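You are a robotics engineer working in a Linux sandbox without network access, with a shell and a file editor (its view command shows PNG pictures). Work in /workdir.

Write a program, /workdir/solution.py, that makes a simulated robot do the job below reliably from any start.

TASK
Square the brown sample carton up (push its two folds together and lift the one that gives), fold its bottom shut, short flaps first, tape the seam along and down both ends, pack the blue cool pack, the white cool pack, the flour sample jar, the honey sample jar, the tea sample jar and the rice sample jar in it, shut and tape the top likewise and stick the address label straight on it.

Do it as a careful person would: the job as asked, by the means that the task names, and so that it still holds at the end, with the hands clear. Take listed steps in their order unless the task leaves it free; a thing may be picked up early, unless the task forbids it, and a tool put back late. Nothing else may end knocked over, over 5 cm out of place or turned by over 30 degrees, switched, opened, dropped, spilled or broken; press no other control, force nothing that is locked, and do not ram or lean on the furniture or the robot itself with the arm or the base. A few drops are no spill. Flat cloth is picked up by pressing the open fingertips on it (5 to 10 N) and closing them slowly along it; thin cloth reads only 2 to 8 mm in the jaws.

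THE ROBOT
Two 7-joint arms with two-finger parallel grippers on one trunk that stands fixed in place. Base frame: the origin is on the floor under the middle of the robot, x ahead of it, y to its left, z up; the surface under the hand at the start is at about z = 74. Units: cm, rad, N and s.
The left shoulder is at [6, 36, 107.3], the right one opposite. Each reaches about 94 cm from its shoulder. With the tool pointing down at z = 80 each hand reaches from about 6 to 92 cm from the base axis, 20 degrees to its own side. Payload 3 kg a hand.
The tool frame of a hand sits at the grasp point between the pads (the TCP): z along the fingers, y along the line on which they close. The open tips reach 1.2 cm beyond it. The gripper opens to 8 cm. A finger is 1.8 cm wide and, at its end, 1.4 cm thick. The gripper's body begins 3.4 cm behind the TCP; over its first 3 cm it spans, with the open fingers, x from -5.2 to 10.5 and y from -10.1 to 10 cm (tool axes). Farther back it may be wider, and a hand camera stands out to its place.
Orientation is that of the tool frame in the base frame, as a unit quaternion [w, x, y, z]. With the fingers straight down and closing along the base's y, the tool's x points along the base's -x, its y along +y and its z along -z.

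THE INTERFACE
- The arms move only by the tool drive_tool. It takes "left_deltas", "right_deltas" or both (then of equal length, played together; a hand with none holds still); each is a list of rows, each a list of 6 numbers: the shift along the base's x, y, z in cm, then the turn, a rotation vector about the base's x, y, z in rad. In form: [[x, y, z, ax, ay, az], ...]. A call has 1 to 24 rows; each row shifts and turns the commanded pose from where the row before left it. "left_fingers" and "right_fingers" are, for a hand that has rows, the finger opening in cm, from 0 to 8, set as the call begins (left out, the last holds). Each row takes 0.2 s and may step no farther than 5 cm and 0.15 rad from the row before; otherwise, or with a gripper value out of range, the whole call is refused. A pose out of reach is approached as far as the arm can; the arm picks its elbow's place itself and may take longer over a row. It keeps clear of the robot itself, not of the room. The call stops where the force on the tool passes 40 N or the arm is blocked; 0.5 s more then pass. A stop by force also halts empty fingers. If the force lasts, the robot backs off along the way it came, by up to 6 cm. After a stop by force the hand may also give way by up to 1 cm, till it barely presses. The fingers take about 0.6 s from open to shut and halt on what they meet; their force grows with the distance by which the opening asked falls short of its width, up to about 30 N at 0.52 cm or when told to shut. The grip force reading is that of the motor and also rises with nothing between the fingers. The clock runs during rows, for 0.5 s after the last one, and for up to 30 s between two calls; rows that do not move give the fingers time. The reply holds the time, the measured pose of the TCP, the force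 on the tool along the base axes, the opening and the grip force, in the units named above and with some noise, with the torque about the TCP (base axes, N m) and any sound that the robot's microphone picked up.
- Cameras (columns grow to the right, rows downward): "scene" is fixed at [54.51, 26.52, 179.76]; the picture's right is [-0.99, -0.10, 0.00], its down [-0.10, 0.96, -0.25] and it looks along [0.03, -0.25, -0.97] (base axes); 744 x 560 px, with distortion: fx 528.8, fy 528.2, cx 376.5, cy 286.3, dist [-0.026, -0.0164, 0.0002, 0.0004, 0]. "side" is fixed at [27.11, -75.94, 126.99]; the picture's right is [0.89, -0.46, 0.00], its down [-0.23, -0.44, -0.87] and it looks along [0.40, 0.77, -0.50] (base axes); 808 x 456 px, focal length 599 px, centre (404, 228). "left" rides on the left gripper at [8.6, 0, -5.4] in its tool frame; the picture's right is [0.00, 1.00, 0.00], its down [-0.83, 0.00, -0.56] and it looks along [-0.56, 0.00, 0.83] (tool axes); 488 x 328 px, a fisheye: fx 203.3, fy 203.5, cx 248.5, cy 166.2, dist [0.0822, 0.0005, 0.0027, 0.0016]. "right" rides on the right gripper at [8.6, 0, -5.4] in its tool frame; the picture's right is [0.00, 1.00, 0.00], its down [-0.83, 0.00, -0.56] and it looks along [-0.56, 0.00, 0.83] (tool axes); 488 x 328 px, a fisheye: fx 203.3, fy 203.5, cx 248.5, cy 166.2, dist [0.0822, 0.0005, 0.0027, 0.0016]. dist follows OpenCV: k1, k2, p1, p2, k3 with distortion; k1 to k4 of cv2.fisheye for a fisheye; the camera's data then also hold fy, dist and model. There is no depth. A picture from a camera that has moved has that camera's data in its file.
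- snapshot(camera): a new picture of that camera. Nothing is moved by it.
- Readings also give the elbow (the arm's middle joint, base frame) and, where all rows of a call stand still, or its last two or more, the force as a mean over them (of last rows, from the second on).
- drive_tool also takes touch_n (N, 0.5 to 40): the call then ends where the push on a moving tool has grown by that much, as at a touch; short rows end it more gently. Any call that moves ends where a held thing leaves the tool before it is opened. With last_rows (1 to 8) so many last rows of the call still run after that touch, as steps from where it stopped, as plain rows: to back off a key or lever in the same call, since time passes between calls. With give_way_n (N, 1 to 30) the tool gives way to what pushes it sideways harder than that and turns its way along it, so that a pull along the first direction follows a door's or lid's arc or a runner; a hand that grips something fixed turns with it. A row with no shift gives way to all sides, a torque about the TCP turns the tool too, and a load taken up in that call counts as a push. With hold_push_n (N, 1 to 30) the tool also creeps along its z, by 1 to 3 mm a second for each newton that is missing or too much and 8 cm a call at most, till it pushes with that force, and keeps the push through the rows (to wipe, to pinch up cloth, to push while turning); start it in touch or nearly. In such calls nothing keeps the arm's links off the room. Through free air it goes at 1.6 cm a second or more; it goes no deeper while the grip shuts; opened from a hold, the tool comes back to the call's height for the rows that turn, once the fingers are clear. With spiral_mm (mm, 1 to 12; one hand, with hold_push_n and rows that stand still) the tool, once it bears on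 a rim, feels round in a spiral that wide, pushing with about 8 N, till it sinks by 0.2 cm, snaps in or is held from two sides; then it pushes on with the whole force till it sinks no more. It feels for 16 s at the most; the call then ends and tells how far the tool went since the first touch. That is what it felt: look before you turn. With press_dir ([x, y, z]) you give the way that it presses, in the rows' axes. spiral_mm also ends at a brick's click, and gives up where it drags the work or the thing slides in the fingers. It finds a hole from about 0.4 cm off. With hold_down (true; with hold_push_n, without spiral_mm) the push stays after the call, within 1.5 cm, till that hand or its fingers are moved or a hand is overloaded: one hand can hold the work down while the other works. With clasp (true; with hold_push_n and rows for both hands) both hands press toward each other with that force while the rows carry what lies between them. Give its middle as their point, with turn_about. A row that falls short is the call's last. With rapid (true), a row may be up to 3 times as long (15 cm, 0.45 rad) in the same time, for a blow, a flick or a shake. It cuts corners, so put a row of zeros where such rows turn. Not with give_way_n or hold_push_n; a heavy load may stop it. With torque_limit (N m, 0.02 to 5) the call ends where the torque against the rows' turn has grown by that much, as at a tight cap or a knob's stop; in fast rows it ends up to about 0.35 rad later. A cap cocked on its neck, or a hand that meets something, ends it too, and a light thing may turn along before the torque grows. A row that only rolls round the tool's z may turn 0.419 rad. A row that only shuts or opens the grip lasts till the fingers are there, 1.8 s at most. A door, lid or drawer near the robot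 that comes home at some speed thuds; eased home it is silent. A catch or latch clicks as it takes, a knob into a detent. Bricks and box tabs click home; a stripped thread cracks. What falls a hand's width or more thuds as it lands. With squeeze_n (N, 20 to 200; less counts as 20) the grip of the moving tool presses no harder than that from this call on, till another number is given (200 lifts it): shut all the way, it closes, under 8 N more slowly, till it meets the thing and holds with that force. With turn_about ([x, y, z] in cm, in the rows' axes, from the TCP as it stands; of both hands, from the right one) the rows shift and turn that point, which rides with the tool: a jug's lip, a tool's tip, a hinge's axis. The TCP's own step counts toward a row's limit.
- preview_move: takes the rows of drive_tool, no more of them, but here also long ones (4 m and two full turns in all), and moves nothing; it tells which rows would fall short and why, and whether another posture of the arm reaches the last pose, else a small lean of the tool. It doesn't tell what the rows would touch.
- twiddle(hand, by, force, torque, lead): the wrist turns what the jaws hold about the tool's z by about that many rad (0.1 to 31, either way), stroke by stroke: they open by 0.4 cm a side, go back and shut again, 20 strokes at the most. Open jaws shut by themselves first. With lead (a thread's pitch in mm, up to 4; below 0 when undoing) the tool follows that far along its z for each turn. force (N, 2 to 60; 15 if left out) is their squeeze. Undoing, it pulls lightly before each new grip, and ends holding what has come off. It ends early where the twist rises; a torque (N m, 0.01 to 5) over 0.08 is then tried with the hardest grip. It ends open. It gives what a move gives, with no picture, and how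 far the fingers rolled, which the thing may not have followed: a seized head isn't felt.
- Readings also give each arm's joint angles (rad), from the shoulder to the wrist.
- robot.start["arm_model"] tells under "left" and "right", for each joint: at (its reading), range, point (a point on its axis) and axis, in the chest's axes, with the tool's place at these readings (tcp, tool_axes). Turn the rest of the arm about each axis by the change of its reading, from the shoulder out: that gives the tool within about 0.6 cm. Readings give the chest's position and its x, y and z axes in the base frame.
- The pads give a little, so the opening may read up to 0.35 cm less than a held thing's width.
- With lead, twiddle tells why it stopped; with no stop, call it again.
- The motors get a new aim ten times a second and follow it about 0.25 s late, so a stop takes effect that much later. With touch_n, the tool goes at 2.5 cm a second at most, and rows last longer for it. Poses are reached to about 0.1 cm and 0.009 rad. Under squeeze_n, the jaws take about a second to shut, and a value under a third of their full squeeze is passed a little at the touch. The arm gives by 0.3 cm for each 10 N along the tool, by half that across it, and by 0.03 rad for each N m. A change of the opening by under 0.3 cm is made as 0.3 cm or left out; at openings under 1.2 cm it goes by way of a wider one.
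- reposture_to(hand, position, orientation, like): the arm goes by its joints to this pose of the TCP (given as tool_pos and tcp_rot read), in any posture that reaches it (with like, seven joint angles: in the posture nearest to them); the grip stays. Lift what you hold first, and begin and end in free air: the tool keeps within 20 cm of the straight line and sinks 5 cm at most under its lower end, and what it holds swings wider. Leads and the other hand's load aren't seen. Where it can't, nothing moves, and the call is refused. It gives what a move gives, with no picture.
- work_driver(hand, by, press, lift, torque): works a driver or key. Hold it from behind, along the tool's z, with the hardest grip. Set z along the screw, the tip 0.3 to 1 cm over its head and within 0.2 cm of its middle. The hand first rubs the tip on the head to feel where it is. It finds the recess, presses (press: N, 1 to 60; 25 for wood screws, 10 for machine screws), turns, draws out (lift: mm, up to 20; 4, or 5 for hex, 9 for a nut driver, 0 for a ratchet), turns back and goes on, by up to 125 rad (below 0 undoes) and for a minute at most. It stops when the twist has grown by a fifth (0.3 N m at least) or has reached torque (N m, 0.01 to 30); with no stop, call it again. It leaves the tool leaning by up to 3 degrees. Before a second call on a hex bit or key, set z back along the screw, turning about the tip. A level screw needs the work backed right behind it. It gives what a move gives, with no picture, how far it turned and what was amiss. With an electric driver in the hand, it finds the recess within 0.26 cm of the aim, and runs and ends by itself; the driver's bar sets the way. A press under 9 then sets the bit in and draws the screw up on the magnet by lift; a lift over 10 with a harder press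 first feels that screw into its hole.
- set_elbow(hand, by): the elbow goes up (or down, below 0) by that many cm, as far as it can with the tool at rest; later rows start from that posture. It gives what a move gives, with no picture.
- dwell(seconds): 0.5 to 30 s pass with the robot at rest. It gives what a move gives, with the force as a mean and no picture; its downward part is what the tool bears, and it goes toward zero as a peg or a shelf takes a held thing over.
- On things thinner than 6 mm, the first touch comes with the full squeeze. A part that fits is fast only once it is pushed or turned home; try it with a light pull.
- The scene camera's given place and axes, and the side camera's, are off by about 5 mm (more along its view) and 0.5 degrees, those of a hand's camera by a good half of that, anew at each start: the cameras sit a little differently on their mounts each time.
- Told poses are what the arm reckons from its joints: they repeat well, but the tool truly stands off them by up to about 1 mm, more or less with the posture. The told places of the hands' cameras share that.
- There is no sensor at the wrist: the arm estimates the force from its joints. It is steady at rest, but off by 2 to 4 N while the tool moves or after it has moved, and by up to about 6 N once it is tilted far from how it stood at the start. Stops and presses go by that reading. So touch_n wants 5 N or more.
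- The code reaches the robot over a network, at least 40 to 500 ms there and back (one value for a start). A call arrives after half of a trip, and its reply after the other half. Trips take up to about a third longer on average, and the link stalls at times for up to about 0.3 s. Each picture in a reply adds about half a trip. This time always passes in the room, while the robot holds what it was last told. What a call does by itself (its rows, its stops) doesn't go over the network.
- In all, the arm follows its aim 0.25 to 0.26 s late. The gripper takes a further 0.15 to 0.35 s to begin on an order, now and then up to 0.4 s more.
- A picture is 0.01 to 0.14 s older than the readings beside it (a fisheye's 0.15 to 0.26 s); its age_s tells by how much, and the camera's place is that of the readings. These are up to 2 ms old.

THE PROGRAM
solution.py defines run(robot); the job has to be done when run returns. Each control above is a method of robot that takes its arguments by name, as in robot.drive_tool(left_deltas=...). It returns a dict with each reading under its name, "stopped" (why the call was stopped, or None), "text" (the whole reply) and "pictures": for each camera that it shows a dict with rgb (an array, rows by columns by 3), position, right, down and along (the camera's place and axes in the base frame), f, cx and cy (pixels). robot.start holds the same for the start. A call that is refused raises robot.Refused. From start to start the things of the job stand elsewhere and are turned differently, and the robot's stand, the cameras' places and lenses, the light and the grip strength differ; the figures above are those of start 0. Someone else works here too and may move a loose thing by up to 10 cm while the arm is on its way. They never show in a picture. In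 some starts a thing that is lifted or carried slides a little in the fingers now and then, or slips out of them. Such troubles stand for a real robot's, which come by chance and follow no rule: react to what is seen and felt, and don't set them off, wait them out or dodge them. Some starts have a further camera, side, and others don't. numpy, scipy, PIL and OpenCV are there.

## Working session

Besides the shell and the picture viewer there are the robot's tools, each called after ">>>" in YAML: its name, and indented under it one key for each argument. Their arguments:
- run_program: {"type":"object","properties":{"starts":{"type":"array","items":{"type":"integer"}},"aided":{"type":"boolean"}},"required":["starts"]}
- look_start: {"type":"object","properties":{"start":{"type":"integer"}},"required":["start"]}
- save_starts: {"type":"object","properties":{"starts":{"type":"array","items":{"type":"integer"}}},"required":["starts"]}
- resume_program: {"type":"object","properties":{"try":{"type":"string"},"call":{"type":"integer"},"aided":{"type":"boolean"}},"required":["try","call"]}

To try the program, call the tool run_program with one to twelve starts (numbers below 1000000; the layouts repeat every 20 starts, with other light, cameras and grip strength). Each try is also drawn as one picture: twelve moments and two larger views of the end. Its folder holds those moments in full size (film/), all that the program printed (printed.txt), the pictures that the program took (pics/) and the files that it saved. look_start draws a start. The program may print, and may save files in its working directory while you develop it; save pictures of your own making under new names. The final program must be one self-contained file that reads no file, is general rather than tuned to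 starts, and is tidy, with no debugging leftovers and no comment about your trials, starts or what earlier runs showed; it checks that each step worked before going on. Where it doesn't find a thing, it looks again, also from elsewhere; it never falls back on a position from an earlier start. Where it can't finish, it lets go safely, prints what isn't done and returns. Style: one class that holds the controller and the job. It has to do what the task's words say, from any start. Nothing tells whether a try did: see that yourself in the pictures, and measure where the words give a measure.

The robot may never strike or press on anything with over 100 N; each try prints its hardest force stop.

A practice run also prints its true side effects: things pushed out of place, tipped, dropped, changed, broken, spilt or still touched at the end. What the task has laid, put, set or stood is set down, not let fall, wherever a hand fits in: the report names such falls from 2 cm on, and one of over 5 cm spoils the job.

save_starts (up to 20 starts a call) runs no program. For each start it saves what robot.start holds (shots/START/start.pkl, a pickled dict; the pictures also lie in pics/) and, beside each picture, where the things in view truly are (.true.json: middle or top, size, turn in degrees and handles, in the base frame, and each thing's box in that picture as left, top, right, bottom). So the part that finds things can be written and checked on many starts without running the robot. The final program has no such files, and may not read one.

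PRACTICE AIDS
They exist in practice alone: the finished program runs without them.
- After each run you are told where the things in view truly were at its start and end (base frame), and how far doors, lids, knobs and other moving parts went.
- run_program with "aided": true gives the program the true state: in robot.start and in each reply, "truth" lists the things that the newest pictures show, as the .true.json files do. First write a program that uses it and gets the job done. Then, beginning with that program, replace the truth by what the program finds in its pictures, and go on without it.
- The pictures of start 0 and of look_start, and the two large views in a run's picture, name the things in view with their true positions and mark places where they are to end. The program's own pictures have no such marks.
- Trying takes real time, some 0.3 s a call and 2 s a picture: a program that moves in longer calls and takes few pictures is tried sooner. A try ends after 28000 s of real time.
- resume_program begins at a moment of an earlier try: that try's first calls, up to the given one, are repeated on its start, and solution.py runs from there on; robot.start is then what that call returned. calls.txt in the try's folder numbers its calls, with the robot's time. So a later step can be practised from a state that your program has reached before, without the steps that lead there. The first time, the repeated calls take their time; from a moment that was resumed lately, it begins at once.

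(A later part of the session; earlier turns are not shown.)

```bash
cd /workdir/dev; ./sm 6
```

```text
## 054_start10 last pack maxoff 0.7
   [4] 6s survey L[35.9,26.0,111.9] F[-1,-2,0] w8.0 elb2.4 R[36.0,-29.9,112.0] F[-1,1,1] w8.0 
   pack  note spot white pack 0.63 [ 58.3 37.3 110.2] err [ 0.8 -0.6 -0.8] BAD
   pack  MOVED white pack [57.5 37.9 75.2] -> [58.7 -2.5 75.3] yaw -45.0 tilt 178
   [277] 460s pack L[62.9,-7.3,107.6] F[-1,-4,1] w0.0g23 R[47.9,-48.3,109.9] F[0,-1,0] w5.0 | ~thud | stopped (left hand): the held thing left the tool
   pack  note spot rice jar 0.59 [35.7 -1.2 32.9] err [-22.7 -24.3 0. ] BAD
   TROUBLE the white pack was not found
## 054_start3 last tape maxoff 0.4
   [4] 7s survey L[36.0,26.0,111.9] F[-1,-3,0] w8.0 elb2.3 R[36.0,-30.0,112.0] F[1,-1,0] w8.0
   gun  MOVED red tape gun [ 57.3 -64.4 76.9] -> [ 55.4 -65.7 76.9] yaw -2.0 tilt 0
   [130] 232s gun R[53.3,-66.0,90.1] F[0,-1,-2] w0.0g18 | stopped in row 4 (right hand): the held thing left the tool
   TROUBLE the carton is not under the left hand
## 054_start4 last rub maxoff 0.3
   [4] 9s survey L[36.0,26.0,112.0] F[0,0,1] w8.0 elb2.4 R[36.0,-30.0,112.0] F[-2,1,-3] w8.0
   survey  note spot flat carton 0.73 [ 56.8 -13.5 -20.6] err [-0.4 -1. 0.4] BAD
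   [530] 904s rub L[52.4,-16.6,85.8] F[-2,0,1] w1.0 ft=90 kt=90 lt=90 rt=90 | stopped in row 9 (left hand): the force on the tool passed its limit at 40 N (the readings are 
   TROUBLE stopped in row 9 (left hand): the force on the tool passed its limit at 40 N (the readings are from after the stop)
## 054_start5 last rub maxoff 0.6
   [4] 8s survey L[36.0,26.1,111.9] F[1,-2,-1] w8.0 elb2.3 R[36.0,-30.0,112.0] F[1,0,1] w8.0
   pack  MOVED flour jar [43.6 9.7 76. ] -> [ 50. -17.2 76.7] yaw -118.0 tilt 10
## 054_start7 last tape maxoff 0.3
   [4] 8s survey L[36.0,26.0,112.0] F[-2,0,-1] w8.0 elb2.0 R[36.0,-29.9,112.0] F[0,3,0] w8.0
   [147] 252s tape R[66.2,-48.4,113.0] F[-1,4,-4] w2.2g39 G[-4.3,1.7,0.1]t52 | right hand out of reach,approached as far as the arm can: row 11 (row 11: the arm is stretched
   TROUBLE a pose is out of reach
## 054_start8 last park maxoff 0
   [4] 6s survey L[36.0,26.0,112.0] F[0,2,2] w8.0 elb2.4 R[36.1,-30.0,111.9] F[1,0,1] w8.0
   [22] 33s park R[59.7,-55.2,79.9] F[0,-1,-1] w0.0g22 | stopped in row 4 (right hand): the held thing left the tool
   TROUBLE stopped in row 4 (right hand): the held thing left the tool
```

```bash
cd /workdir/dev; ./lf 054_start3 gun 170; ./lf 054_start3 tape 170; echo; ./lf 054_start7 gun 170;  ./lf 054_start7 tape 230; ./lf 054_start8 park 200
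```

```text
== gun at call 121 qL [ 0.9  0.7  0.   1.4 -0.2  1.   1.4] qR [-0.3 -0.4  0.   2.4  0.   1.1 -0.3]
122 L[49.5,-23.0,94.2] F[-2,0,20] w5.8 R[57.6,-63.2,106.0] F[0,-1,-1] w8.0 C[54.5,-12.0,87.6]y-160t90
123 R[57.6,-63.2,100.0] F[1,0,-2] w8.0 C[54.5,-12.0,87.6]y-160t90
   note spot tape gun 0.6 [ 61.6 -63.2   0.1] err [0.7 0.2 0.1] 
125 R[53.3,-66.0,82.0] F[2,0,-2] w5.9 C[54.4,-11.9,87.6]y-160t90
126 R[53.3,-66.0,76.9] F[0,-1,-1] w5.9 C[54.4,-11.9,87.6]y-160t90
127 R[53.2,-66.0,77.0] F[2,-1,-1] w2.2g22 C[54.4,-11.9,87.6]y-160t90 G[-4.1,1.7,0.1]t0
129 R[53.2,-66.0,79.9] F[1,0,-6] w2.2g22 C[54.4,-11.9,87.6]y-160t90 G[-4.1,1.8,0.0]t0
   MOVED red tape gun [ 57.3 -64.4  76.9] -> [ 55.4 -65.7  76.9] yaw -2.0 tilt 0
130 R[53.3,-66.0,90.1] F[0,-1,-2] w0.0g18 C[54.5,-12.0,87.6]y-160t90 fb=86 kb=86 | stopped in row 4 (right hand): the held thing left the tool
131 R[53.3,-66.0,106.1] F[1,-1,-2] w0.0g18 C[54.5,-12.0,87.6]y-160t90 fb=86 kb=86
132 L[49.5,-23.1,94.6] F[-3,-2,8] w6.0 R[57.5,-63.2,106.0] F[2,1,-2] w0.0g18 C[54.5,-12.0,87.6]y-160t90 fb=86 kb=86
133 R[57.6,-63.2,100.0] F[-1,0,-2] w8.0 C[54.5,-12.0,87.6]y-160t90 fb=86 kb=86
   note spot tape gun 0.56 [ 59.7 -64.7  -2.6] err [ 0.8  0.1 -0.6] 
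135 R[51.3,-67.1,81.9] F[1,1,-2] w6.0 C[54.5,-12.0,87.6]y-160t90 fb=86 kb=86
136 R[51.3,-67.2,77.0] F[2,1,0] w6.0 C[54.5,-12.0,87.6]y-160t90 fb=86 kb=86
137 R[51.3,-67.1,77.0] F[0,1,1] w2.2g23 C[54.5,-12.0,87.6]y-160t90 G[-4.0,1.7,0.1]t0 fb=86 kb=86
139 R[51.3,-67.2,79.9] F[2,0,-5] w2.2g23 C[54.5,-12.0,87.6]y-160t90 G[-4.0,1.7,0.1]t0 fb=86 kb=86
140 R[51.3,-67.1,110.0] F[1,0,-6] w2.2g24 C[54.5,-12.0,87.6]y-160t90 G[-4.1,1.7,0.1]t0 fb=86 kb=86
   note gauge [-0.    0.38 -0.11] 0.08
   box off [ 0.4 -0.3  0. ] [ 57. -20.]
== tape at call 141 qL [ 0.9  0.7  0.   1.4 -0.2  1.   1.4] qR [-0.5 -0.  -0.1  2.   0.   1.1 -0.6]
== tape at call 141 qL [ 0.9  0.7  0.   1.4 -0.2  1.   1.4] qR [-0.5 -0.  -0.1  2.   0.   1.1 -0.6]
142 R[63.4,-46.4,113.7] F[0,1,-5] w2.2g23 C[54.5,-12.0,87.6]y-160t90 G[-4.1,1.7,0.1]t59 fb=86 kb=86
143 R[73.1,-19.7,115.9] F[-2,1,-5] w2.2g23 C[54.5,-12.0,87.6]y-160t90 G[-4.1,1.7,0.1]t90 fb=86 kb=86
144 R[74.2,-13.8,115.8] F[-1,1,-4] w2.2g23 C[54.5,-12.0,87.6]y-160t90 G[-4.0,1.7,0.1]t90 fb=86 kb=86
   note gauge [-0.    0.59 -0.04] 0.11
146 R[73.6,-14.0,106.3] F[-1,1,-4] w2.2g23 C[54.5,-12.0,87.6]y-160t90 G[-4.1,1.7,0.1]t90 fb=86 kb=86
147 R[72.6,-14.4,106.4] F[0,3,-5] w2.2g23 C[54.5,-12.0,87.6]y-160t90 G[-4.1,1.7,0.1]t90 fb=86 kb=86
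148 R[72.3,-14.5,106.3] F[-2,2,-6] w2.2g23 C[54.5,-12.0,87.6]y-160t90 G[-4.1,1.7,0.1]t90 fb=86 kb=86
149 R[71.9,-14.6,106.3] F[2,3,-5] w2.2g23 C[54.5,-12.0,87.6]y-160t90 G[-4.0,1.7,0.1]t90 fb=86 kb=86
150 R[71.8,-14.6,106.3] F[3,2,-5] w2.2g23 C[54.5,-12.0,87.6]y-160t90 G[-4.1,1.8,0.1]t90 fb=86 kb=86
151 R[71.7,-14.7,106.4] F[3,2,-5] w2.2g23 C[54.5,-12.0,87.7]y-160t90 G[-4.1,1.7,0.1]t90 fb=86 kb=86
152 R[71.6,-14.8,106.4] F[4,2,-5] w2.2g23 C[54.4,-12.0,87.7]y-160t90 G[-4.1,1.7,0.1]t90 fb=86 kb=86
153 R[71.2,-14.9,112.3] F[1,0,-5] w2.2g24 C[54.4,-12.0,87.6]y-159t90 G[-4.1,1.8,0.1]t90 fb=86 kb=86 | ~rip
154 R[70.8,-15.0,113.6] F[-2,1,-4] w2.2g24 C[54.4,-12.0,87.6]y-159t90 G[-4.1,1.8,0.1]t90 fb=86 kb=86
   note gauge [-0.    0.39 -0.1 ] 0.02
156 R[70.0,-15.2,113.6] F[1,2,-4] w2.2g23 C[54.4,-12.0,87.6]y-159t90 G[-4.1,1.8,0.1]t90 fb=86 kb=86
157 R[70.0,-15.2,113.3] F[-1,2,-5] w2.2g23 C[54.4,-12.0,87.6]y-159t90 G[-4.1,1.8,0.1]t90 fb=86 kb=86
158 R[70.0,-15.2,113.0] F[0,3,-3] w2.2g23 C[54.4,-12.0,87.6]y-159t90 G[-4.1,1.8,0.1]t90 fb=87 kb=86
159 R[70.0,-15.2,112.8] F[-1,2,-1] w2.2g23 C[54.4,-12.0,87.6]y-159t90 G[-4.1,1.7,0.1]t90 fb=88 kb=88
160 R[70.0,-15.1,112.7] F[0,2,4] w2.2g23 C[54.4,-11.9,87.6]y-159t90 G[-4.1,1.7,0.1]t90 fb=88 kb=88 | ~rip
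161 R[70.0,-15.1,112.7] F[0,2,4] w2.2g23 C[54.4,-11.9,87.6]y-159t90 G[-4.1,1.7,0.1]t90 fb=88 kb=88
162 R[70.0,-15.1,112.6] F[0,2,4] w2.2g22 C[54.4,-11.9,87.6]y-159t90 G[-4.1,1.7,0.1]t90 fb=89 kb=89
163 R[70.0,-15.1,112.6] F[-1,2,5] w2.2g23 C[54.4,-11.9,87.6]y-159t90 G[-4.1,1.8,0.1]t90 kb=89
   note far 0.91 top 0.45
164 R[63.8,-17.4,112.4] F[1,2,4] w2.2g23 C[54.3,-11.9,87.6]y-159t90 G[-4.1,1.7,0.1]t90 | ~rip,rip
165 L[49.5,-23.0,96.2] F[-1,-2,1] w6.0 C[54.3,-11.9,87.6]y-159t90 G[-4.1,1.7,0.1]t90
166 L[47.0,-13.7,97.2] F[1,0,2] w8.0 C[54.3,-11.9,87.6]y-159t90 G[-4.1,1.7,0.1]t90
167 L[54.5,-13.0,95.9] F[-1,0,1] w8.0 C[54.3,-11.9,87.6]y-159t90 G[-4.1,1.7,0.1]t90 lw=88
168 L[54.5,-13.0,95.6] F[0,-2,-1] w8.0 C[54.3,-11.9,87.6]y-159t90 G[-4.1,1.7,0.1]t90 lw=88
169 L[54.5,-13.0,95.2] F[-1,0,1] w8.0 C[54.3,-11.9,87.6]y-159t90 G[-4.1,1.7,0.1]t90 lw=88
170 L[54.5,-13.0,94.9] F[-2,0,1] w8.0 C[54.3,-11.9,87.6]y-159t90 G[-4.1,1.7,0.1]t90 lw=88
171 L[54.5,-13.0,94.5] F[-1,-1,2] w8.0 C[54.3,-11.9,87.6]y-159t90 G[-4.1,1.7,0.1]t90 lw=88
172 L[54.5,-13.1,94.3] F[0,-2,3] w8.0 C[54.3,-11.9,87.6]y-159t90 G[-4.1,1.7,0.1]t90 lw=88
TROUBLE the carton is not under the left hand

== gun at call 136 qL [ 1.   0.7 -0.   1.4 -0.2  1.   1.4] qR [-0.3 -0.4  0.   2.4  0.   1.1 -0.3]
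137 L[50.7,-23.1,94.2] F[-1,2,21] w5.9 R[63.9,-63.2,106.0] F[0,4,0] w8.0 C[55.5,-12.0,87.6]y-160t90
138 R[64.0,-63.1,100.0] F[0,3,0] w8.0 C[55.5,-12.0,87.6]y-160t90
   note spot tape gun 0.58 [ 68.1 -63.6  -0.8] err [ 0.5 -0.4 -0.8] 
140 R[59.8,-66.3,81.9] F[1,2,-1] w6.0 C[55.5,-12.0,87.6]y-160t90
141 R[59.8,-66.3,76.9] F[0,3,0] w6.0 C[55.5,-12.0,87.6]y-160t90
142 R[59.8,-66.3,77.0] F[-1,4,6] w2.2g38 C[55.5,-12.0,87.6]y-160t90 G[-4.3,1.8,0.1]t0
144 R[59.8,-66.3,79.9] F[1,3,-6] w2.2g39 C[55.5,-12.0,87.6]y-160t90 G[-4.3,1.8,0.0]t1
145 R[59.8,-66.3,109.9] F[-1,2,-4] w2.2g39 C[55.5,-12.0,87.6]y-160t90 G[-4.3,1.7,0.1]t0
   note gauge [-0.    0.28  0.03] 0.00
   box off [ 0.2 -0.3  0. ] [ 58.2 -20. ]
== tape at call 146 qL [ 1.   0.7 -0.   1.4 -0.2  1.   1.4] qR [-0.5  0.2 -0.1  1.7  0.   1.2 -0.5]
== tape at call 146 qL [ 1.   0.7 -0.   1.4 -0.2  1.   1.4] qR [-0.5  0.2 -0.1  1.7  0.   1.2 -0.5]
147 R[66.2,-48.4,113.0] F[-1,4,-4] w2.2g39 C[55.5,-12.0,87.6]y-160t90 G[-4.3,1.7,0.1]t52 | right hand out of reach,approached as far as the arm can: row 11 (row 11: the arm is stretched; short by 1.0 cm and 0.05 rad)
TROUBLE a pose is out of reach
== park at call 11 qL [ 0.2 -0.4  0.   2.4  0.   1.1  0.2] qR [-0.2 -0.1  0.3  2.1  0.   1.2  0.1]
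12 L[48.0,28.0,110.0] F[1,0,0] w8.0 R[62.5,-38.7,106.0] F[0,2,0] w8.0 C[56.0,-2.4,74.2]y-74t0
13 R[62.4,-38.7,100.1] F[0,0,0] w8.0 C[56.0,-2.4,74.2]y-74t0
   note spot tape gun 0.52 [ 66.6 -38.6  31.9] err [ 0.1  0.2 -1.1] 
15 R[61.0,-45.3,82.0] F[0,1,2] w6.0 C[56.0,-2.4,74.2]y-74t0
16 R[61.0,-45.3,77.0] F[-1,-1,0] w6.0 C[56.0,-2.4,74.2]y-74t0
17 R[61.0,-45.3,77.0] F[-2,-2,0] w2.2g28 C[56.0,-2.4,74.2]y-74t0 G[-4.6,1.8,0.1]t0
19 R[61.0,-45.3,79.9] F[0,1,-3] w2.2g28 C[56.0,-2.4,74.2]y-74t0 G[-4.6,1.7,0.1]t0
20 R[61.0,-45.3,79.9] F[0,1,-4] w2.2g28 C[56.0,-2.4,74.2]y-74t0 G[-4.6,1.7,0.1]t0
   note gauge [ 0.   -0.12  0.06] -0.02
   MOVED red tape gun [ 64.1 -41.5  76.9] -> [ 63.7 -44.7  76.9] yaw 32.0 tilt 0
22 R[59.7,-55.2,79.9] F[0,-1,-1] w0.0g22 C[56.0,-2.4,74.2]y-74t0 | stopped in row 4 (right hand): the held thing left the tool
TROUBLE stopped in row 4 (right hand): the held thing left the tool
```

```bash
cd /workdir/dev; ./lf 054_start4 rub 170; ./lf 054_start5 rub 170; ./lf 054_start10 pack 170 | tail -50
```

```text
== rub at call 518 qL [ 0.6  0.6  0.6  1.7 -1.2  1.3  0.5] qR [-0.3 -0.4  0.   2.4  0.   1.1 -0.3]
519 L[53.4,-16.3,94.1] F[-1,1,1] w1.0 C[52.6,-12.1,79.2]y20t90 ft=90 kt=90 lt=90 rt=90
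520 L[54.1,-16.0,86.9] F[-1,1,2] w1.0 C[52.6,-12.1,79.2]y20t90 ft=90 kt=90 lt=90 rt=90
521 L[54.1,-16.0,86.0] F[0,1,2] w1.0 C[52.6,-12.1,79.2]y20t90 ft=90 kt=90 lt=90 rt=90
522 L[54.1,-16.0,85.8] F[-1,2,3] w1.0 C[52.6,-12.1,79.2]y20t90 ft=90 kt=90 lt=90 rt=90
523 L[54.1,-16.0,85.8] F[-2,3,8] w1.1 C[52.6,-12.1,79.2]y20t90 ft=90 kt=90 lt=90 rt=90
524 L[54.1,-16.0,85.7] F[-2,4,10] w1.1 C[52.6,-12.1,79.2]y20t90 ft=90 kt=90 lt=90 rt=90
525 L[54.1,-16.0,85.7] F[-3,4,12] w1.1 C[52.6,-12.1,79.2]y20t90 ft=90 kt=90 lt=90 rt=90
526 L[54.1,-16.0,85.7] F[-3,5,13] w1.1 C[52.6,-12.1,79.2]y20t90 ft=90 kt=90 lt=90 rt=90
527 L[54.1,-16.0,86.9] F[-1,1,0] w1.0 C[52.6,-12.2,79.2]y20t90 ft=90 kt=90 lt=90 rt=90
528 L[58.6,-14.3,86.2] F[0,0,1] w1.0 C[52.6,-12.2,79.2]y20t90 ft=90 kt=90 lt=90 rt=90
529 L[54.5,-15.8,85.7] F[-3,3,14] w1.1 C[52.6,-12.2,79.2]y20t90 ft=90 kt=90 lt=90 rt=90
530 L[52.4,-16.6,85.8] F[-2,0,1] w1.0 C[52.6,-12.2,79.2]y20t90 ft=90 kt=90 lt=90 rt=90 | stopped in row 9 (left hand): the force on the tool passed its limit at 40 N (the
TROUBLE stopped in row 9 (left hand): the force on the tool passed its limit at 40 N (the readings are from after the stop)
== rub at call 508 qL [ 0.6  0.6  0.6  1.7 -1.2  1.3  0.5] qR [-0.3 -0.4  0.   2.4  0.   1.1 -0.3]
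509 L[55.1,-16.3,94.1] F[0,-1,-1] w1.0 C[53.8,-12.3,79.2]y20t90 ft=90 kt=90 lt=90 rt=90
510 L[55.6,-16.2,86.8] F[1,-2,-3] w1.0 C[53.8,-12.3,79.2]y20t90 ft=90 kt=90 lt=90 rt=90
511 L[55.6,-16.1,86.0] F[-2,-1,0] w1.0 C[53.8,-12.3,79.2]y20t90 ft=90 kt=90 lt=90 rt=90
512 L[55.6,-16.1,85.8] F[0,-1,-1] w1.0 C[53.8,-12.3,79.2]y20t90 ft=90 kt=90 lt=90 rt=90
513 L[55.7,-16.1,85.8] F[-1,0,3] w1.1 C[53.8,-12.3,79.2]y20t90 ft=90 kt=90 lt=90 rt=90
514 L[55.7,-16.2,85.7] F[-2,0,6] w1.1 C[53.8,-12.3,79.2]y20t90 ft=90 kt=90 lt=90 rt=90
515 L[55.7,-16.2,85.7] F[-2,1,8] w1.1 C[53.8,-12.3,79.2]y20t90 ft=90 kt=90 lt=90 rt=90
516 L[55.7,-16.2,85.7] F[-3,1,9] w1.1 C[53.8,-12.3,79.2]y20t90 ft=90 kt=90 lt=90 rt=90
517 L[55.6,-16.1,86.8] F[-1,-2,-1] w1.0 C[53.8,-12.3,79.2]y20t90 ft=90 kt=90 lt=90 rt=90
518 L[60.2,-14.5,86.2] F[1,-2,-1] w1.0 C[53.8,-12.3,79.2]y20t90 ft=90 kt=90 lt=90 rt=90
519 L[56.0,-16.0,85.7] F[0,2,10] w1.1 C[53.8,-12.3,79.2]y20t90 ft=90 kt=90 lt=90 rt=90
520 L[54.0,-16.7,86.2] F[1,-1,-1] w1.0 C[53.8,-12.3,79.2]y20t90 ft=90 kt=90 lt=90 rt=90
521 L[52.0,-17.5,86.9] F[2,-3,-1] w1.0 C[53.8,-12.3,79.2]y20t90 ft=90 kt=90 lt=90 rt=90
522 L[55.7,-16.1,86.9] F[1,0,0] w4.4 C[53.8,-12.3,79.2]y20t90 ft=90 kt=90 lt=90 rt=90
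523 L[60.2,-14.6,86.2] F[1,0,0] w4.4 C[53.8,-12.3,79.2]y20t90 ft=90 kt=90 lt=90 rt=90
524 L[56.0,-16.0,85.7] F[-3,2,9] w4.5 C[53.8,-12.3,79.2]y20t90 ft=90 kt=90 lt=90 rt=90
525 L[54.0,-16.7,86.2] F[2,-2,0] w4.4 C[53.8,-12.3,79.2]y20t90 ft=90 kt=90 lt=90 rt=90
526 L[51.9,-17.5,86.9] F[-2,-1,-1] w4.4 C[53.8,-12.3,79.2]y20t90 ft=90 kt=90 lt=90 rt=90
527 L[51.9,-17.4,110.1] F[-1,-1,-2] w4.4 C[53.8,-12.3,79.2]y20t90 ft=90 kt=90 lt=90 rt=90
528 L[48.0,28.0,110.0] F[0,0,0] w4.4 R[48.0,-48.0,110.0] F[2,-2,1] w6.0 C[53.8,-12.3,79.2]y20t90 ft=90 kt=90 lt=90 rt=90
270 L[58.1,38.1,94.0] F[0,-3,0] w8.0 C[45.4,-20.5,79.3]y90t90
   note spot white cool pack 0.59 [ 57.4  37.3 109.6] err [-0.1 -0.6 -1.4] 
   note spot flour sample jar 0.46 [38.5 14.9 54.4] err [ 0.3 -0.5  0. ] 
   note spot honey sample jar 0.62 [41.5 23.6  9.5] err [ 0.2 -0.4  0. ] 
   note spot tea sample jar 0 None
   note spot rice sample jar 0.46 [58.4 25.7 31.9] err [-0.   2.6  0. ] 
   note grasp 1.52 [57.05 38.18 76.1 ] 109.60 7.4
272 L[57.1,38.1,81.6] F[0,-2,1] w7.4 C[45.4,-20.5,79.3]y90t90
273 L[57.1,38.2,76.1] F[0,-1,2] w7.4 C[45.4,-20.5,79.3]y90t90
274 L[57.1,38.2,76.1] F[0,-2,2] w5.0g38 C[45.4,-20.5,79.3]y90t90
275 L[57.1,38.2,79.1] F[0,-1,-2] w5.0g38 C[45.4,-20.5,79.3]y90t90
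276 L[57.1,38.1,106.0] F[0,-2,-1] w5.0g38 C[45.4,-20.5,79.3]y90t90
   MOVED white cool pack [57.5 37.9 75.2] -> [58.7 -2.5 75.3] yaw -45.0 tilt 178
277 L[62.9,-7.3,107.6] F[-1,-4,1] w0.0g23 R[47.9,-48.3,109.9] F[0,-1,0] w5.0 C[45.1,-21.0,79.3]y90t90 | ~thud | stopped (left hand): the held thing left the tool
278 L[63.2,-6.7,107.7] F[-1,-2,-1] w0.0g30 R[48.0,-48.0,110.0] F[-1,0,2] w5.0 C[45.1,-21.0,79.3]y90t90
279 L[62.6,-6.5,106.0] F[-1,-2,1] w0.0g30 R[48.0,-48.0,110.0] F[-1,0,2] w5.0 C[45.1,-21.0,79.3]y90t90
280 L[62.6,-6.5,94.0] F[0,-3,-1] w8.0 C[45.1,-21.0,79.3]y90t90
   note spot white cool pack 0.36 [58.6 -3.5 46.5] err [-0.1 -0.9  2.5] 
   note spot flour sample jar 0 None
   note spot honey sample jar 0 None
   note spot tea sample jar 0.52 [38.4  2.5 10.2] err [-0.  -0.8  0. ] 
   note spot rice sample jar 0.59 [35.7 -1.2 32.9] err [-22.7 -24.3   0. ] BAD
282 L[62.6,-6.5,106.0] F[0,-2,-1] w8.0 C[45.1,-21.0,79.3]y90t90
283 L[39.9,25.0,112.0] F[0,-1,-1] w8.0 R[48.0,-48.0,110.0] F[-1,1,1] w5.0 C[45.1,-21.0,79.3]y90t90
284 L[40.1,25.0,111.9] F[0,-2,-1] w8.0 C[45.1,-21.0,79.3]y90t90
   note spot white cool pack 0.41 [60.  -3.8 42.8] err [ 1.3 -1.2 -1.2] 
286 L[40.1,25.0,111.9] F[0,-2,-1] w8.0 C[45.1,-21.0,79.3]y90t90
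287 L[48.0,28.0,110.0] F[0,-2,1] w8.0 R[48.0,-48.1,110.0] F[0,2,1] w5.0 C[45.1,-21.0,79.3]y90t90
288 L[62.0,30.0,112.0] F[0,-1,0] w8.0 R[48.0,-48.0,110.0] F[0,0,1] w5.0 C[45.1,-21.0,79.3]y90t90
289 L[61.9,30.0,112.1] F[0,-2,0] w8.0 C[45.1,-21.0,79.3]y90t90
   note spot white cool pack 0.38 [59.5 -4.2 46.1] err [ 0.8 -1.6  2.1] 
291 L[61.9,30.0,112.1] F[0,-2,0] w8.0 C[45.1,-21.0,79.3]y90t90
292 L[47.9,28.0,110.0] F[-1,-2,-1] w8.0 R[48.0,-48.0,110.0] F[0,1,1] w5.0 C[45.1,-21.0,79.3]y90t90
293 L[58.0,5.0,112.0] F[0,0,0] w8.0 R[48.0,-48.0,110.0] F[0,0,0] w5.0 C[45.1,-21.0,79.3]y90t90
294 L[57.9,5.0,112.0] F[0,-1,0] w8.0 C[45.1,-21.0,79.3]y90t90
   note spot white cool pack 0.44 [59.4 -3.5 45.3] err [ 0.7 -0.9  1.3] 
296 L[57.9,5.0,112.0] F[0,-1,0] w8.0 C[45.1,-21.0,79.3]y90t90
297 L[48.0,28.0,110.0] F[0,-3,-1] w8.0 R[48.0,-48.0,110.0] F[-1,0,0] w5.0 C[45.1,-21.0,79.3]y90t90
298 L[48.0,28.0,110.0] F[0,-2,0] w8.0 R[40.0,-35.0,112.1] F[-1,2,1] w5.0 C[45.1,-21.0,79.3]y90t90
299 R[40.0,-35.0,112.0] F[-1,1,1] w8.0 C[45.1,-21.0,79.3]y90t90
   note spot white cool pack 0.36 [ 37.2 -25.6  90.2] err [-21.5 -23.   46.2] 
301 R[40.0,-35.0,111.9] F[-1,1,1] w8.0 C[45.1,-21.0,79.3]y90t90
302 L[48.0,28.0,110.0] F[0,-3,0] w8.0 R[48.0,-48.1,110.0] F[-1,0,0] w8.0 C[45.1,-21.0,79.3]y90t90
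303 L[48.0,28.0,110.0] F[-1,-2,0] w8.0 R[62.0,-45.0,112.0] F[0,1,2] w8.0 C[45.1,-21.0,79.3]y90t90
304 R[62.0,-45.0,112.0] F[0,1,2] w8.0 C[45.1,-21.0,79.3]y90t90
   note spot white cool pack 0.27 [ 89.1 -30.   15. ] err [ 30.4 -27.4 -29. ] 
306 R[62.0,-45.0,112.0] F[1,2,1] w8.0 C[45.1,-21.0,79.3]y90t90
307 L[48.0,28.0,110.0] F[0,-1,-1] w8.0 R[48.0,-48.0,110.0] F[2,3,0] w8.0 C[45.1,-21.0,79.3]y90t90
   note spot white cool pack 0.41 [58.9 -3.  45.1] err [ 0.2 -0.4  1.1] 
TROUBLE the white cool pack was not found
```

```bash
cd /workdir/runs; for d in $(ls -d */ | sed 's,/,,'); do if [ -f $d/log.txt ] && grep -q "left the tool" $d/log.txt; then echo "## $d"; grep -B3 "left the tool" $d/log.txt | grep -v TROUBLE | sed -E 's/ (fb|kb|lb|rb|lw)=[0-9]+//g; s/ C\[[^ ]*//' | cut -c1-150; fi; done
```

```text
## 037_start9
   note width 4.52
[239] 447s pack L[57.1,11.4,80.0] F[-1,-1,1] w4.5
[240] 449s pack L[57.0,11.3,99.8] F[-1,-1,1] w4.5
[241] 451s pack L[53.4,-7.0,99.9] F[0,0,3] w0.0 | ~thud | stopped in row 8 (left hand): the held thing left the tool; the commanded pose is now the me
## 047_start2
[179] 384s pack L[49.7,20.8,76.1] F[1,2,-1] w7.4 
[180] 386s pack L[49.8,20.8,76.1] F[1,2,-1] w5.0 
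[181] 388s pack L[49.7,20.7,79.1] F[1,0,-1] w5.0 
[182] 389s pack L[49.7,20.8,93.3] F[0,1,-2] w0.0  | ~thud | stopped in row 5 (left hand): the held thing left the tool; the commanded pose is now the 
## 052_start6
[17] 26s park R[43.0,-54.4,77.0] F[0,0,4] w6.0
[18] 27s park R[43.0,-54.4,77.0] F[0,0,4] w2.2g28 G[-5.1,1.7,0.1]t0
   MOVED red tape gun [ 48.2 -53.3  76.9] -> [ 48.1 -52.6  76.9] yaw -3.0 tilt 0
[20] 29s park R[43.0,-54.4,80.0] F[2,0,0] w0.0g22 | stopped in row 3 (right hand): the held thing left the tool; the commanded pose is now the measure
## 054_start10
[275] 455s pack L[57.1,38.2,79.1] F[0,-1,-2] w5.0g38
[276] 457s pack L[57.1,38.1,106.0] F[0,-2,-1] w5.0g38
   MOVED white cool pack [57.5 37.9 75.2] -> [58.7 -2.5 75.3] yaw -45.0 tilt 178
[277] 460s pack L[62.9,-7.3,107.6] F[-1,-4,1] w0.0g23 R[47.9,-48.3,109.9] F[0,-1,0] w5.0 | ~thud | stopped (left hand): the held thing left the tool; 
## 054_start3
[127] 229s gun R[53.2,-66.0,77.0] F[2,-1,-1] w2.2g22 G[-4.1,1.7,0.1]t0
[129] 230s gun R[53.2,-66.0,79.9] F[1,0,-6] w2.2g22 G[-4.1,1.8,0.0]t0
   MOVED red tape gun [ 57.3 -64.4  76.9] -> [ 55.4 -65.7  76.9] yaw -2.0 tilt 0
[130] 232s gun R[53.3,-66.0,90.1] F[0,-1,-2] w0.0g18 | stopped in row 4 (right hand): the held thing left the tool; the commanded pose is now the meas
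## 054_start8
[20] 31s park R[61.0,-45.3,79.9] F[0,1,-4] w2.2g28 G[-4.6,1.7,0.1]t0
   note gauge [ 0.   -0.12  0.06] -0.022898791771429172
   MOVED red tape gun [ 64.1 -41.5  76.9] -> [ 63.7 -44.7  76.9] yaw 32.0 tilt 0
[22] 33s park R[59.7,-55.2,79.9] F[0,-1,-1] w0.0g22 | stopped in row 4 (right hand): the held thing left the tool; the commanded pose is now the measu
```

```bash
cd /workdir/runs; ls -d 04[6-9]* 05*; cat 054_start3/printed.txt | head; ls 054_start3; cat 054_start3/calls.txt | sed -n 125,135p | cut -c1-250
```

```text
046_start9
047_start2
048_start0
048_start1
048_start2
048_start6
049_start6
050_start6
051_start2
052_start0
052_start1
052_start2
052_start6
053_start0
053_start1
053_start6
054_start10
054_start3
054_start4
054_start5
054_start7
054_start8
005_survey_left.pkl
006_survey_right.pkl
008_survey_left.pkl
009_survey_right.pkl
014_park_right.pkl
018_park_right.pkl
021_park_right.pkl
030_square_right.pkl
124_gun_right.pkl
128_gun_right.pkl
134_gun_right.pkl
138_gun_right.pkl
141_gun_right.pkl
145_tape_right.pkl
155_tape_right.pkl
173_end_side.pkl
calls.txt
film
film.png
log.txt
pics
printed.txt
solution.py
state_gun.pkl
state_long.pkl
state_park.pkl
state_short.pkl
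state_square.pkl
state_stand.pkl
state_survey.pkl
state_swivel.pkl
state_tape.pkl
125 223.8 s drive_tool
126 226.4 s drive_tool
127 228.6 s drive_tool
128 228.7 s snapshot
129 230.0 s drive_tool
130 231.8 s drive_tool
131 233.2 s drive_tool
132 234.1 s reposture_to
133 235.5 s drive_tool
134 235.6 s snapshot
135 238.2 s drive_tool
```

```bash
cd /workdir/dev; cat zf.py vis.py sub.py; sed -n 1,20p src/82_truth.py; ls ../runs/054_start10 | tr '\n' ' '; python3 zf.py 054_start10 1.5 - 2 281_pack_left 295_pack_left 285_pack_left 308_pack_scene
```

```text
import sys,cv2,glob,numpy as np,pickle
# zf.py RUN scale crop names...  (film frames or pkl snapshots)
d=sorted(glob.glob('/workdir/runs/'+sys.argv[1]+'*'))[-1]; sc=float(sys.argv[2]); crop=None if sys.argv[3]=='-' else list(map(int,sys.argv[3].split(','))); cols=int(sys.argv[4])
ims=[]
for n in sys.argv[5:]:
    for f in sorted(glob.glob(f'{d}/{n}*.pkl') or glob.glob(f'{d}/film/{n}_*')):
        im=pickle.load(open(f,'rb'))['pic']['rgb'][...,::-1] if f.endswith('pkl') else cv2.imread(f)
        if crop: im=im[crop[1]:crop[3],crop[0]:crop[2]]
        im=cv2.resize(np.ascontiguousarray(im),None,fx=sc,fy=sc,interpolation=cv2.INTER_AREA if sc<1 else cv2.INTER_CUBIC)
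        cv2.putText(im,f.split('/')[-1][:-4],(3,14),0,.5,(0,255,255),1); ims.append(im)
h=max(i.shape[0] for i in ims); w=max(i.shape[1] for i in ims)
W=np.zeros((h*((len(ims)+cols-1)//cols),w*cols,3),np.uint8)
for k,i in enumerate(ims): W[k//cols*h:k//cols*h+i.shape[0],k%cols*w:k%cols*w+i.shape[1]]=i
cv2.imwrite('/workdir/v/a.png',W); print(len(ims),W.shape)
import glob,pickle,json,numpy as np,cv2,time
exec(''.join(open(f).read() for f in sorted(glob.glob('/workdir/dev/src/*.py')) if int(f.split('/')[-1][:2])<80))
np.set_printoptions(precision=2,suppress=True,linewidth=200)
P=Packer.__new__(Packer)
def shot(i):
    st=pickle.load(open(f'/workdir/shots/{i}/start.pkl','rb')); T={}
    for f in glob.glob(f'/workdir/shots/{i}/pics/*.true.json'):
        for t in json.load(open(f))['things']: T[t['name']]=t
    return st['pictures'],T
def show(ims,cols,name='a'):
    ims=[np.clip(i,0,255).astype(np.uint8) for i in ims]; ims=[np.dstack([i]*3) if i.ndim==2 else i for i in ims]
    while len(ims)%cols: ims.append(0*ims[0])
    cv2.imwrite(f'/workdir/v/{name}.png',np.vstack([np.hstack(ims[k:k+cols]) for k in range(0,len(ims),cols)])[...,::-1])
def pk(run):
    out=[pickle.load(open(f,'rb')) for f in sorted(glob.glob(f'/workdir/runs/{run}/[0-9]*.pkl'))]; T={}
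    for d in out:
        for t in d['truth'] or []: T[t['name']]=t
    return out,T
def cim(ch,sc=.5): return cv2.resize((ch['rgb']*150*ch['seen'][...,None])[::-1,::-1].astype(np.float32),None,fx=sc,fy=sc,interpolation=cv2.INTER_AREA)
def sub(f,a,b):
    f='/workdir/dev/src/'+f; s=open(f).read(); assert s.count(a)==1,(f,a,s.count(a)); open(f,'w').write(s.replace(a,b))
def fun(f,name,new):
    """replace a whole method"""
    import re
    f='/workdir/dev/src/'+f; s=open(f).read()
    m=re.search(r'(    @\w+\n)?    def '+name+r'\(.*?(?=\n    (def |@|# ---)|\Z)',s,re.S); assert m,name
    new=new.strip('\n'); open(f,'w').write(s[:m.start()]+(new+'\n' if new else '')+s[m.end()+(0 if new else 1):])
class Dev(Dev):
    def survey(self):
        self.retire('left', 'right')
        r = self.snap('scene'); t = self.T('carton', r)
        self.flat = t
        left = heading(t['yaw'] + 180); c = vec(*t['centre'][:2], TABLE) - 8.5 * left
        y = float(np.clip(c[1], -20, -8))
        self.work_place = vec(max(54, t['centre'][0] - 5), y, TABLE)
        self.tape_place = vec(50 if t['centre'][0] < 45 else 57, y, TABLE)
    def find_flat(self):
        t = self.flat; left = heading(t['yaw'] + 180)
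        return vec(*t['centre'][:2], TABLE) + 12.05 * left, heading(t['yaw'] + 90)
    def find_gun(self):
        self.go('right', (vec(52, -48, 110), frame(-Z, -X))); t = self.T('tape gun', self.snap('right')) or self.T('tape gun', self.snap('side')); print('   gun', t)
        u = heading(t['yaw']); v = np.cross(Z, u)
        return vec(*t['centre'][:2], 76.9) - 9.28 * u - 1.81 * v, u
005_survey_left.pkl 006_survey_right.pkl 008_survey_left.pkl 009_survey_right.pkl 014_park_right.pkl 018_park_right.pkl 021_park_right.pkl 030_square_right.pkl 042_square_right.pkl 139_gun_right.pkl 143_gun_right.pkl 146_gun_right.pkl 150_tape_right.pkl 161_tape_right.pkl 184_tape_right.pkl 210_putgun_side.pkl 211_putgun_scene.pkl 250_pack_left.pkl 271_pack_left.pkl 281_pack_left.pkl 285_pack_left.pkl 290_pack_left.pkl 295_pack_left.pkl 300_pack_right.pkl 305_pack_right.pkl 308_pack_scene.pkl 309_end_side.pkl calls.txt film film.png log.txt pics printed.txt solution.py state_flip.pkl state_gun.pkl state_long.pkl state_pack.pkl state_park.pkl state_putgun.pkl state_short.pkl state_square.pkl state_stand.pkl state_survey.pkl state_swivel.pkl state_tape.pkl 4 (1680, 2232, 3)
```

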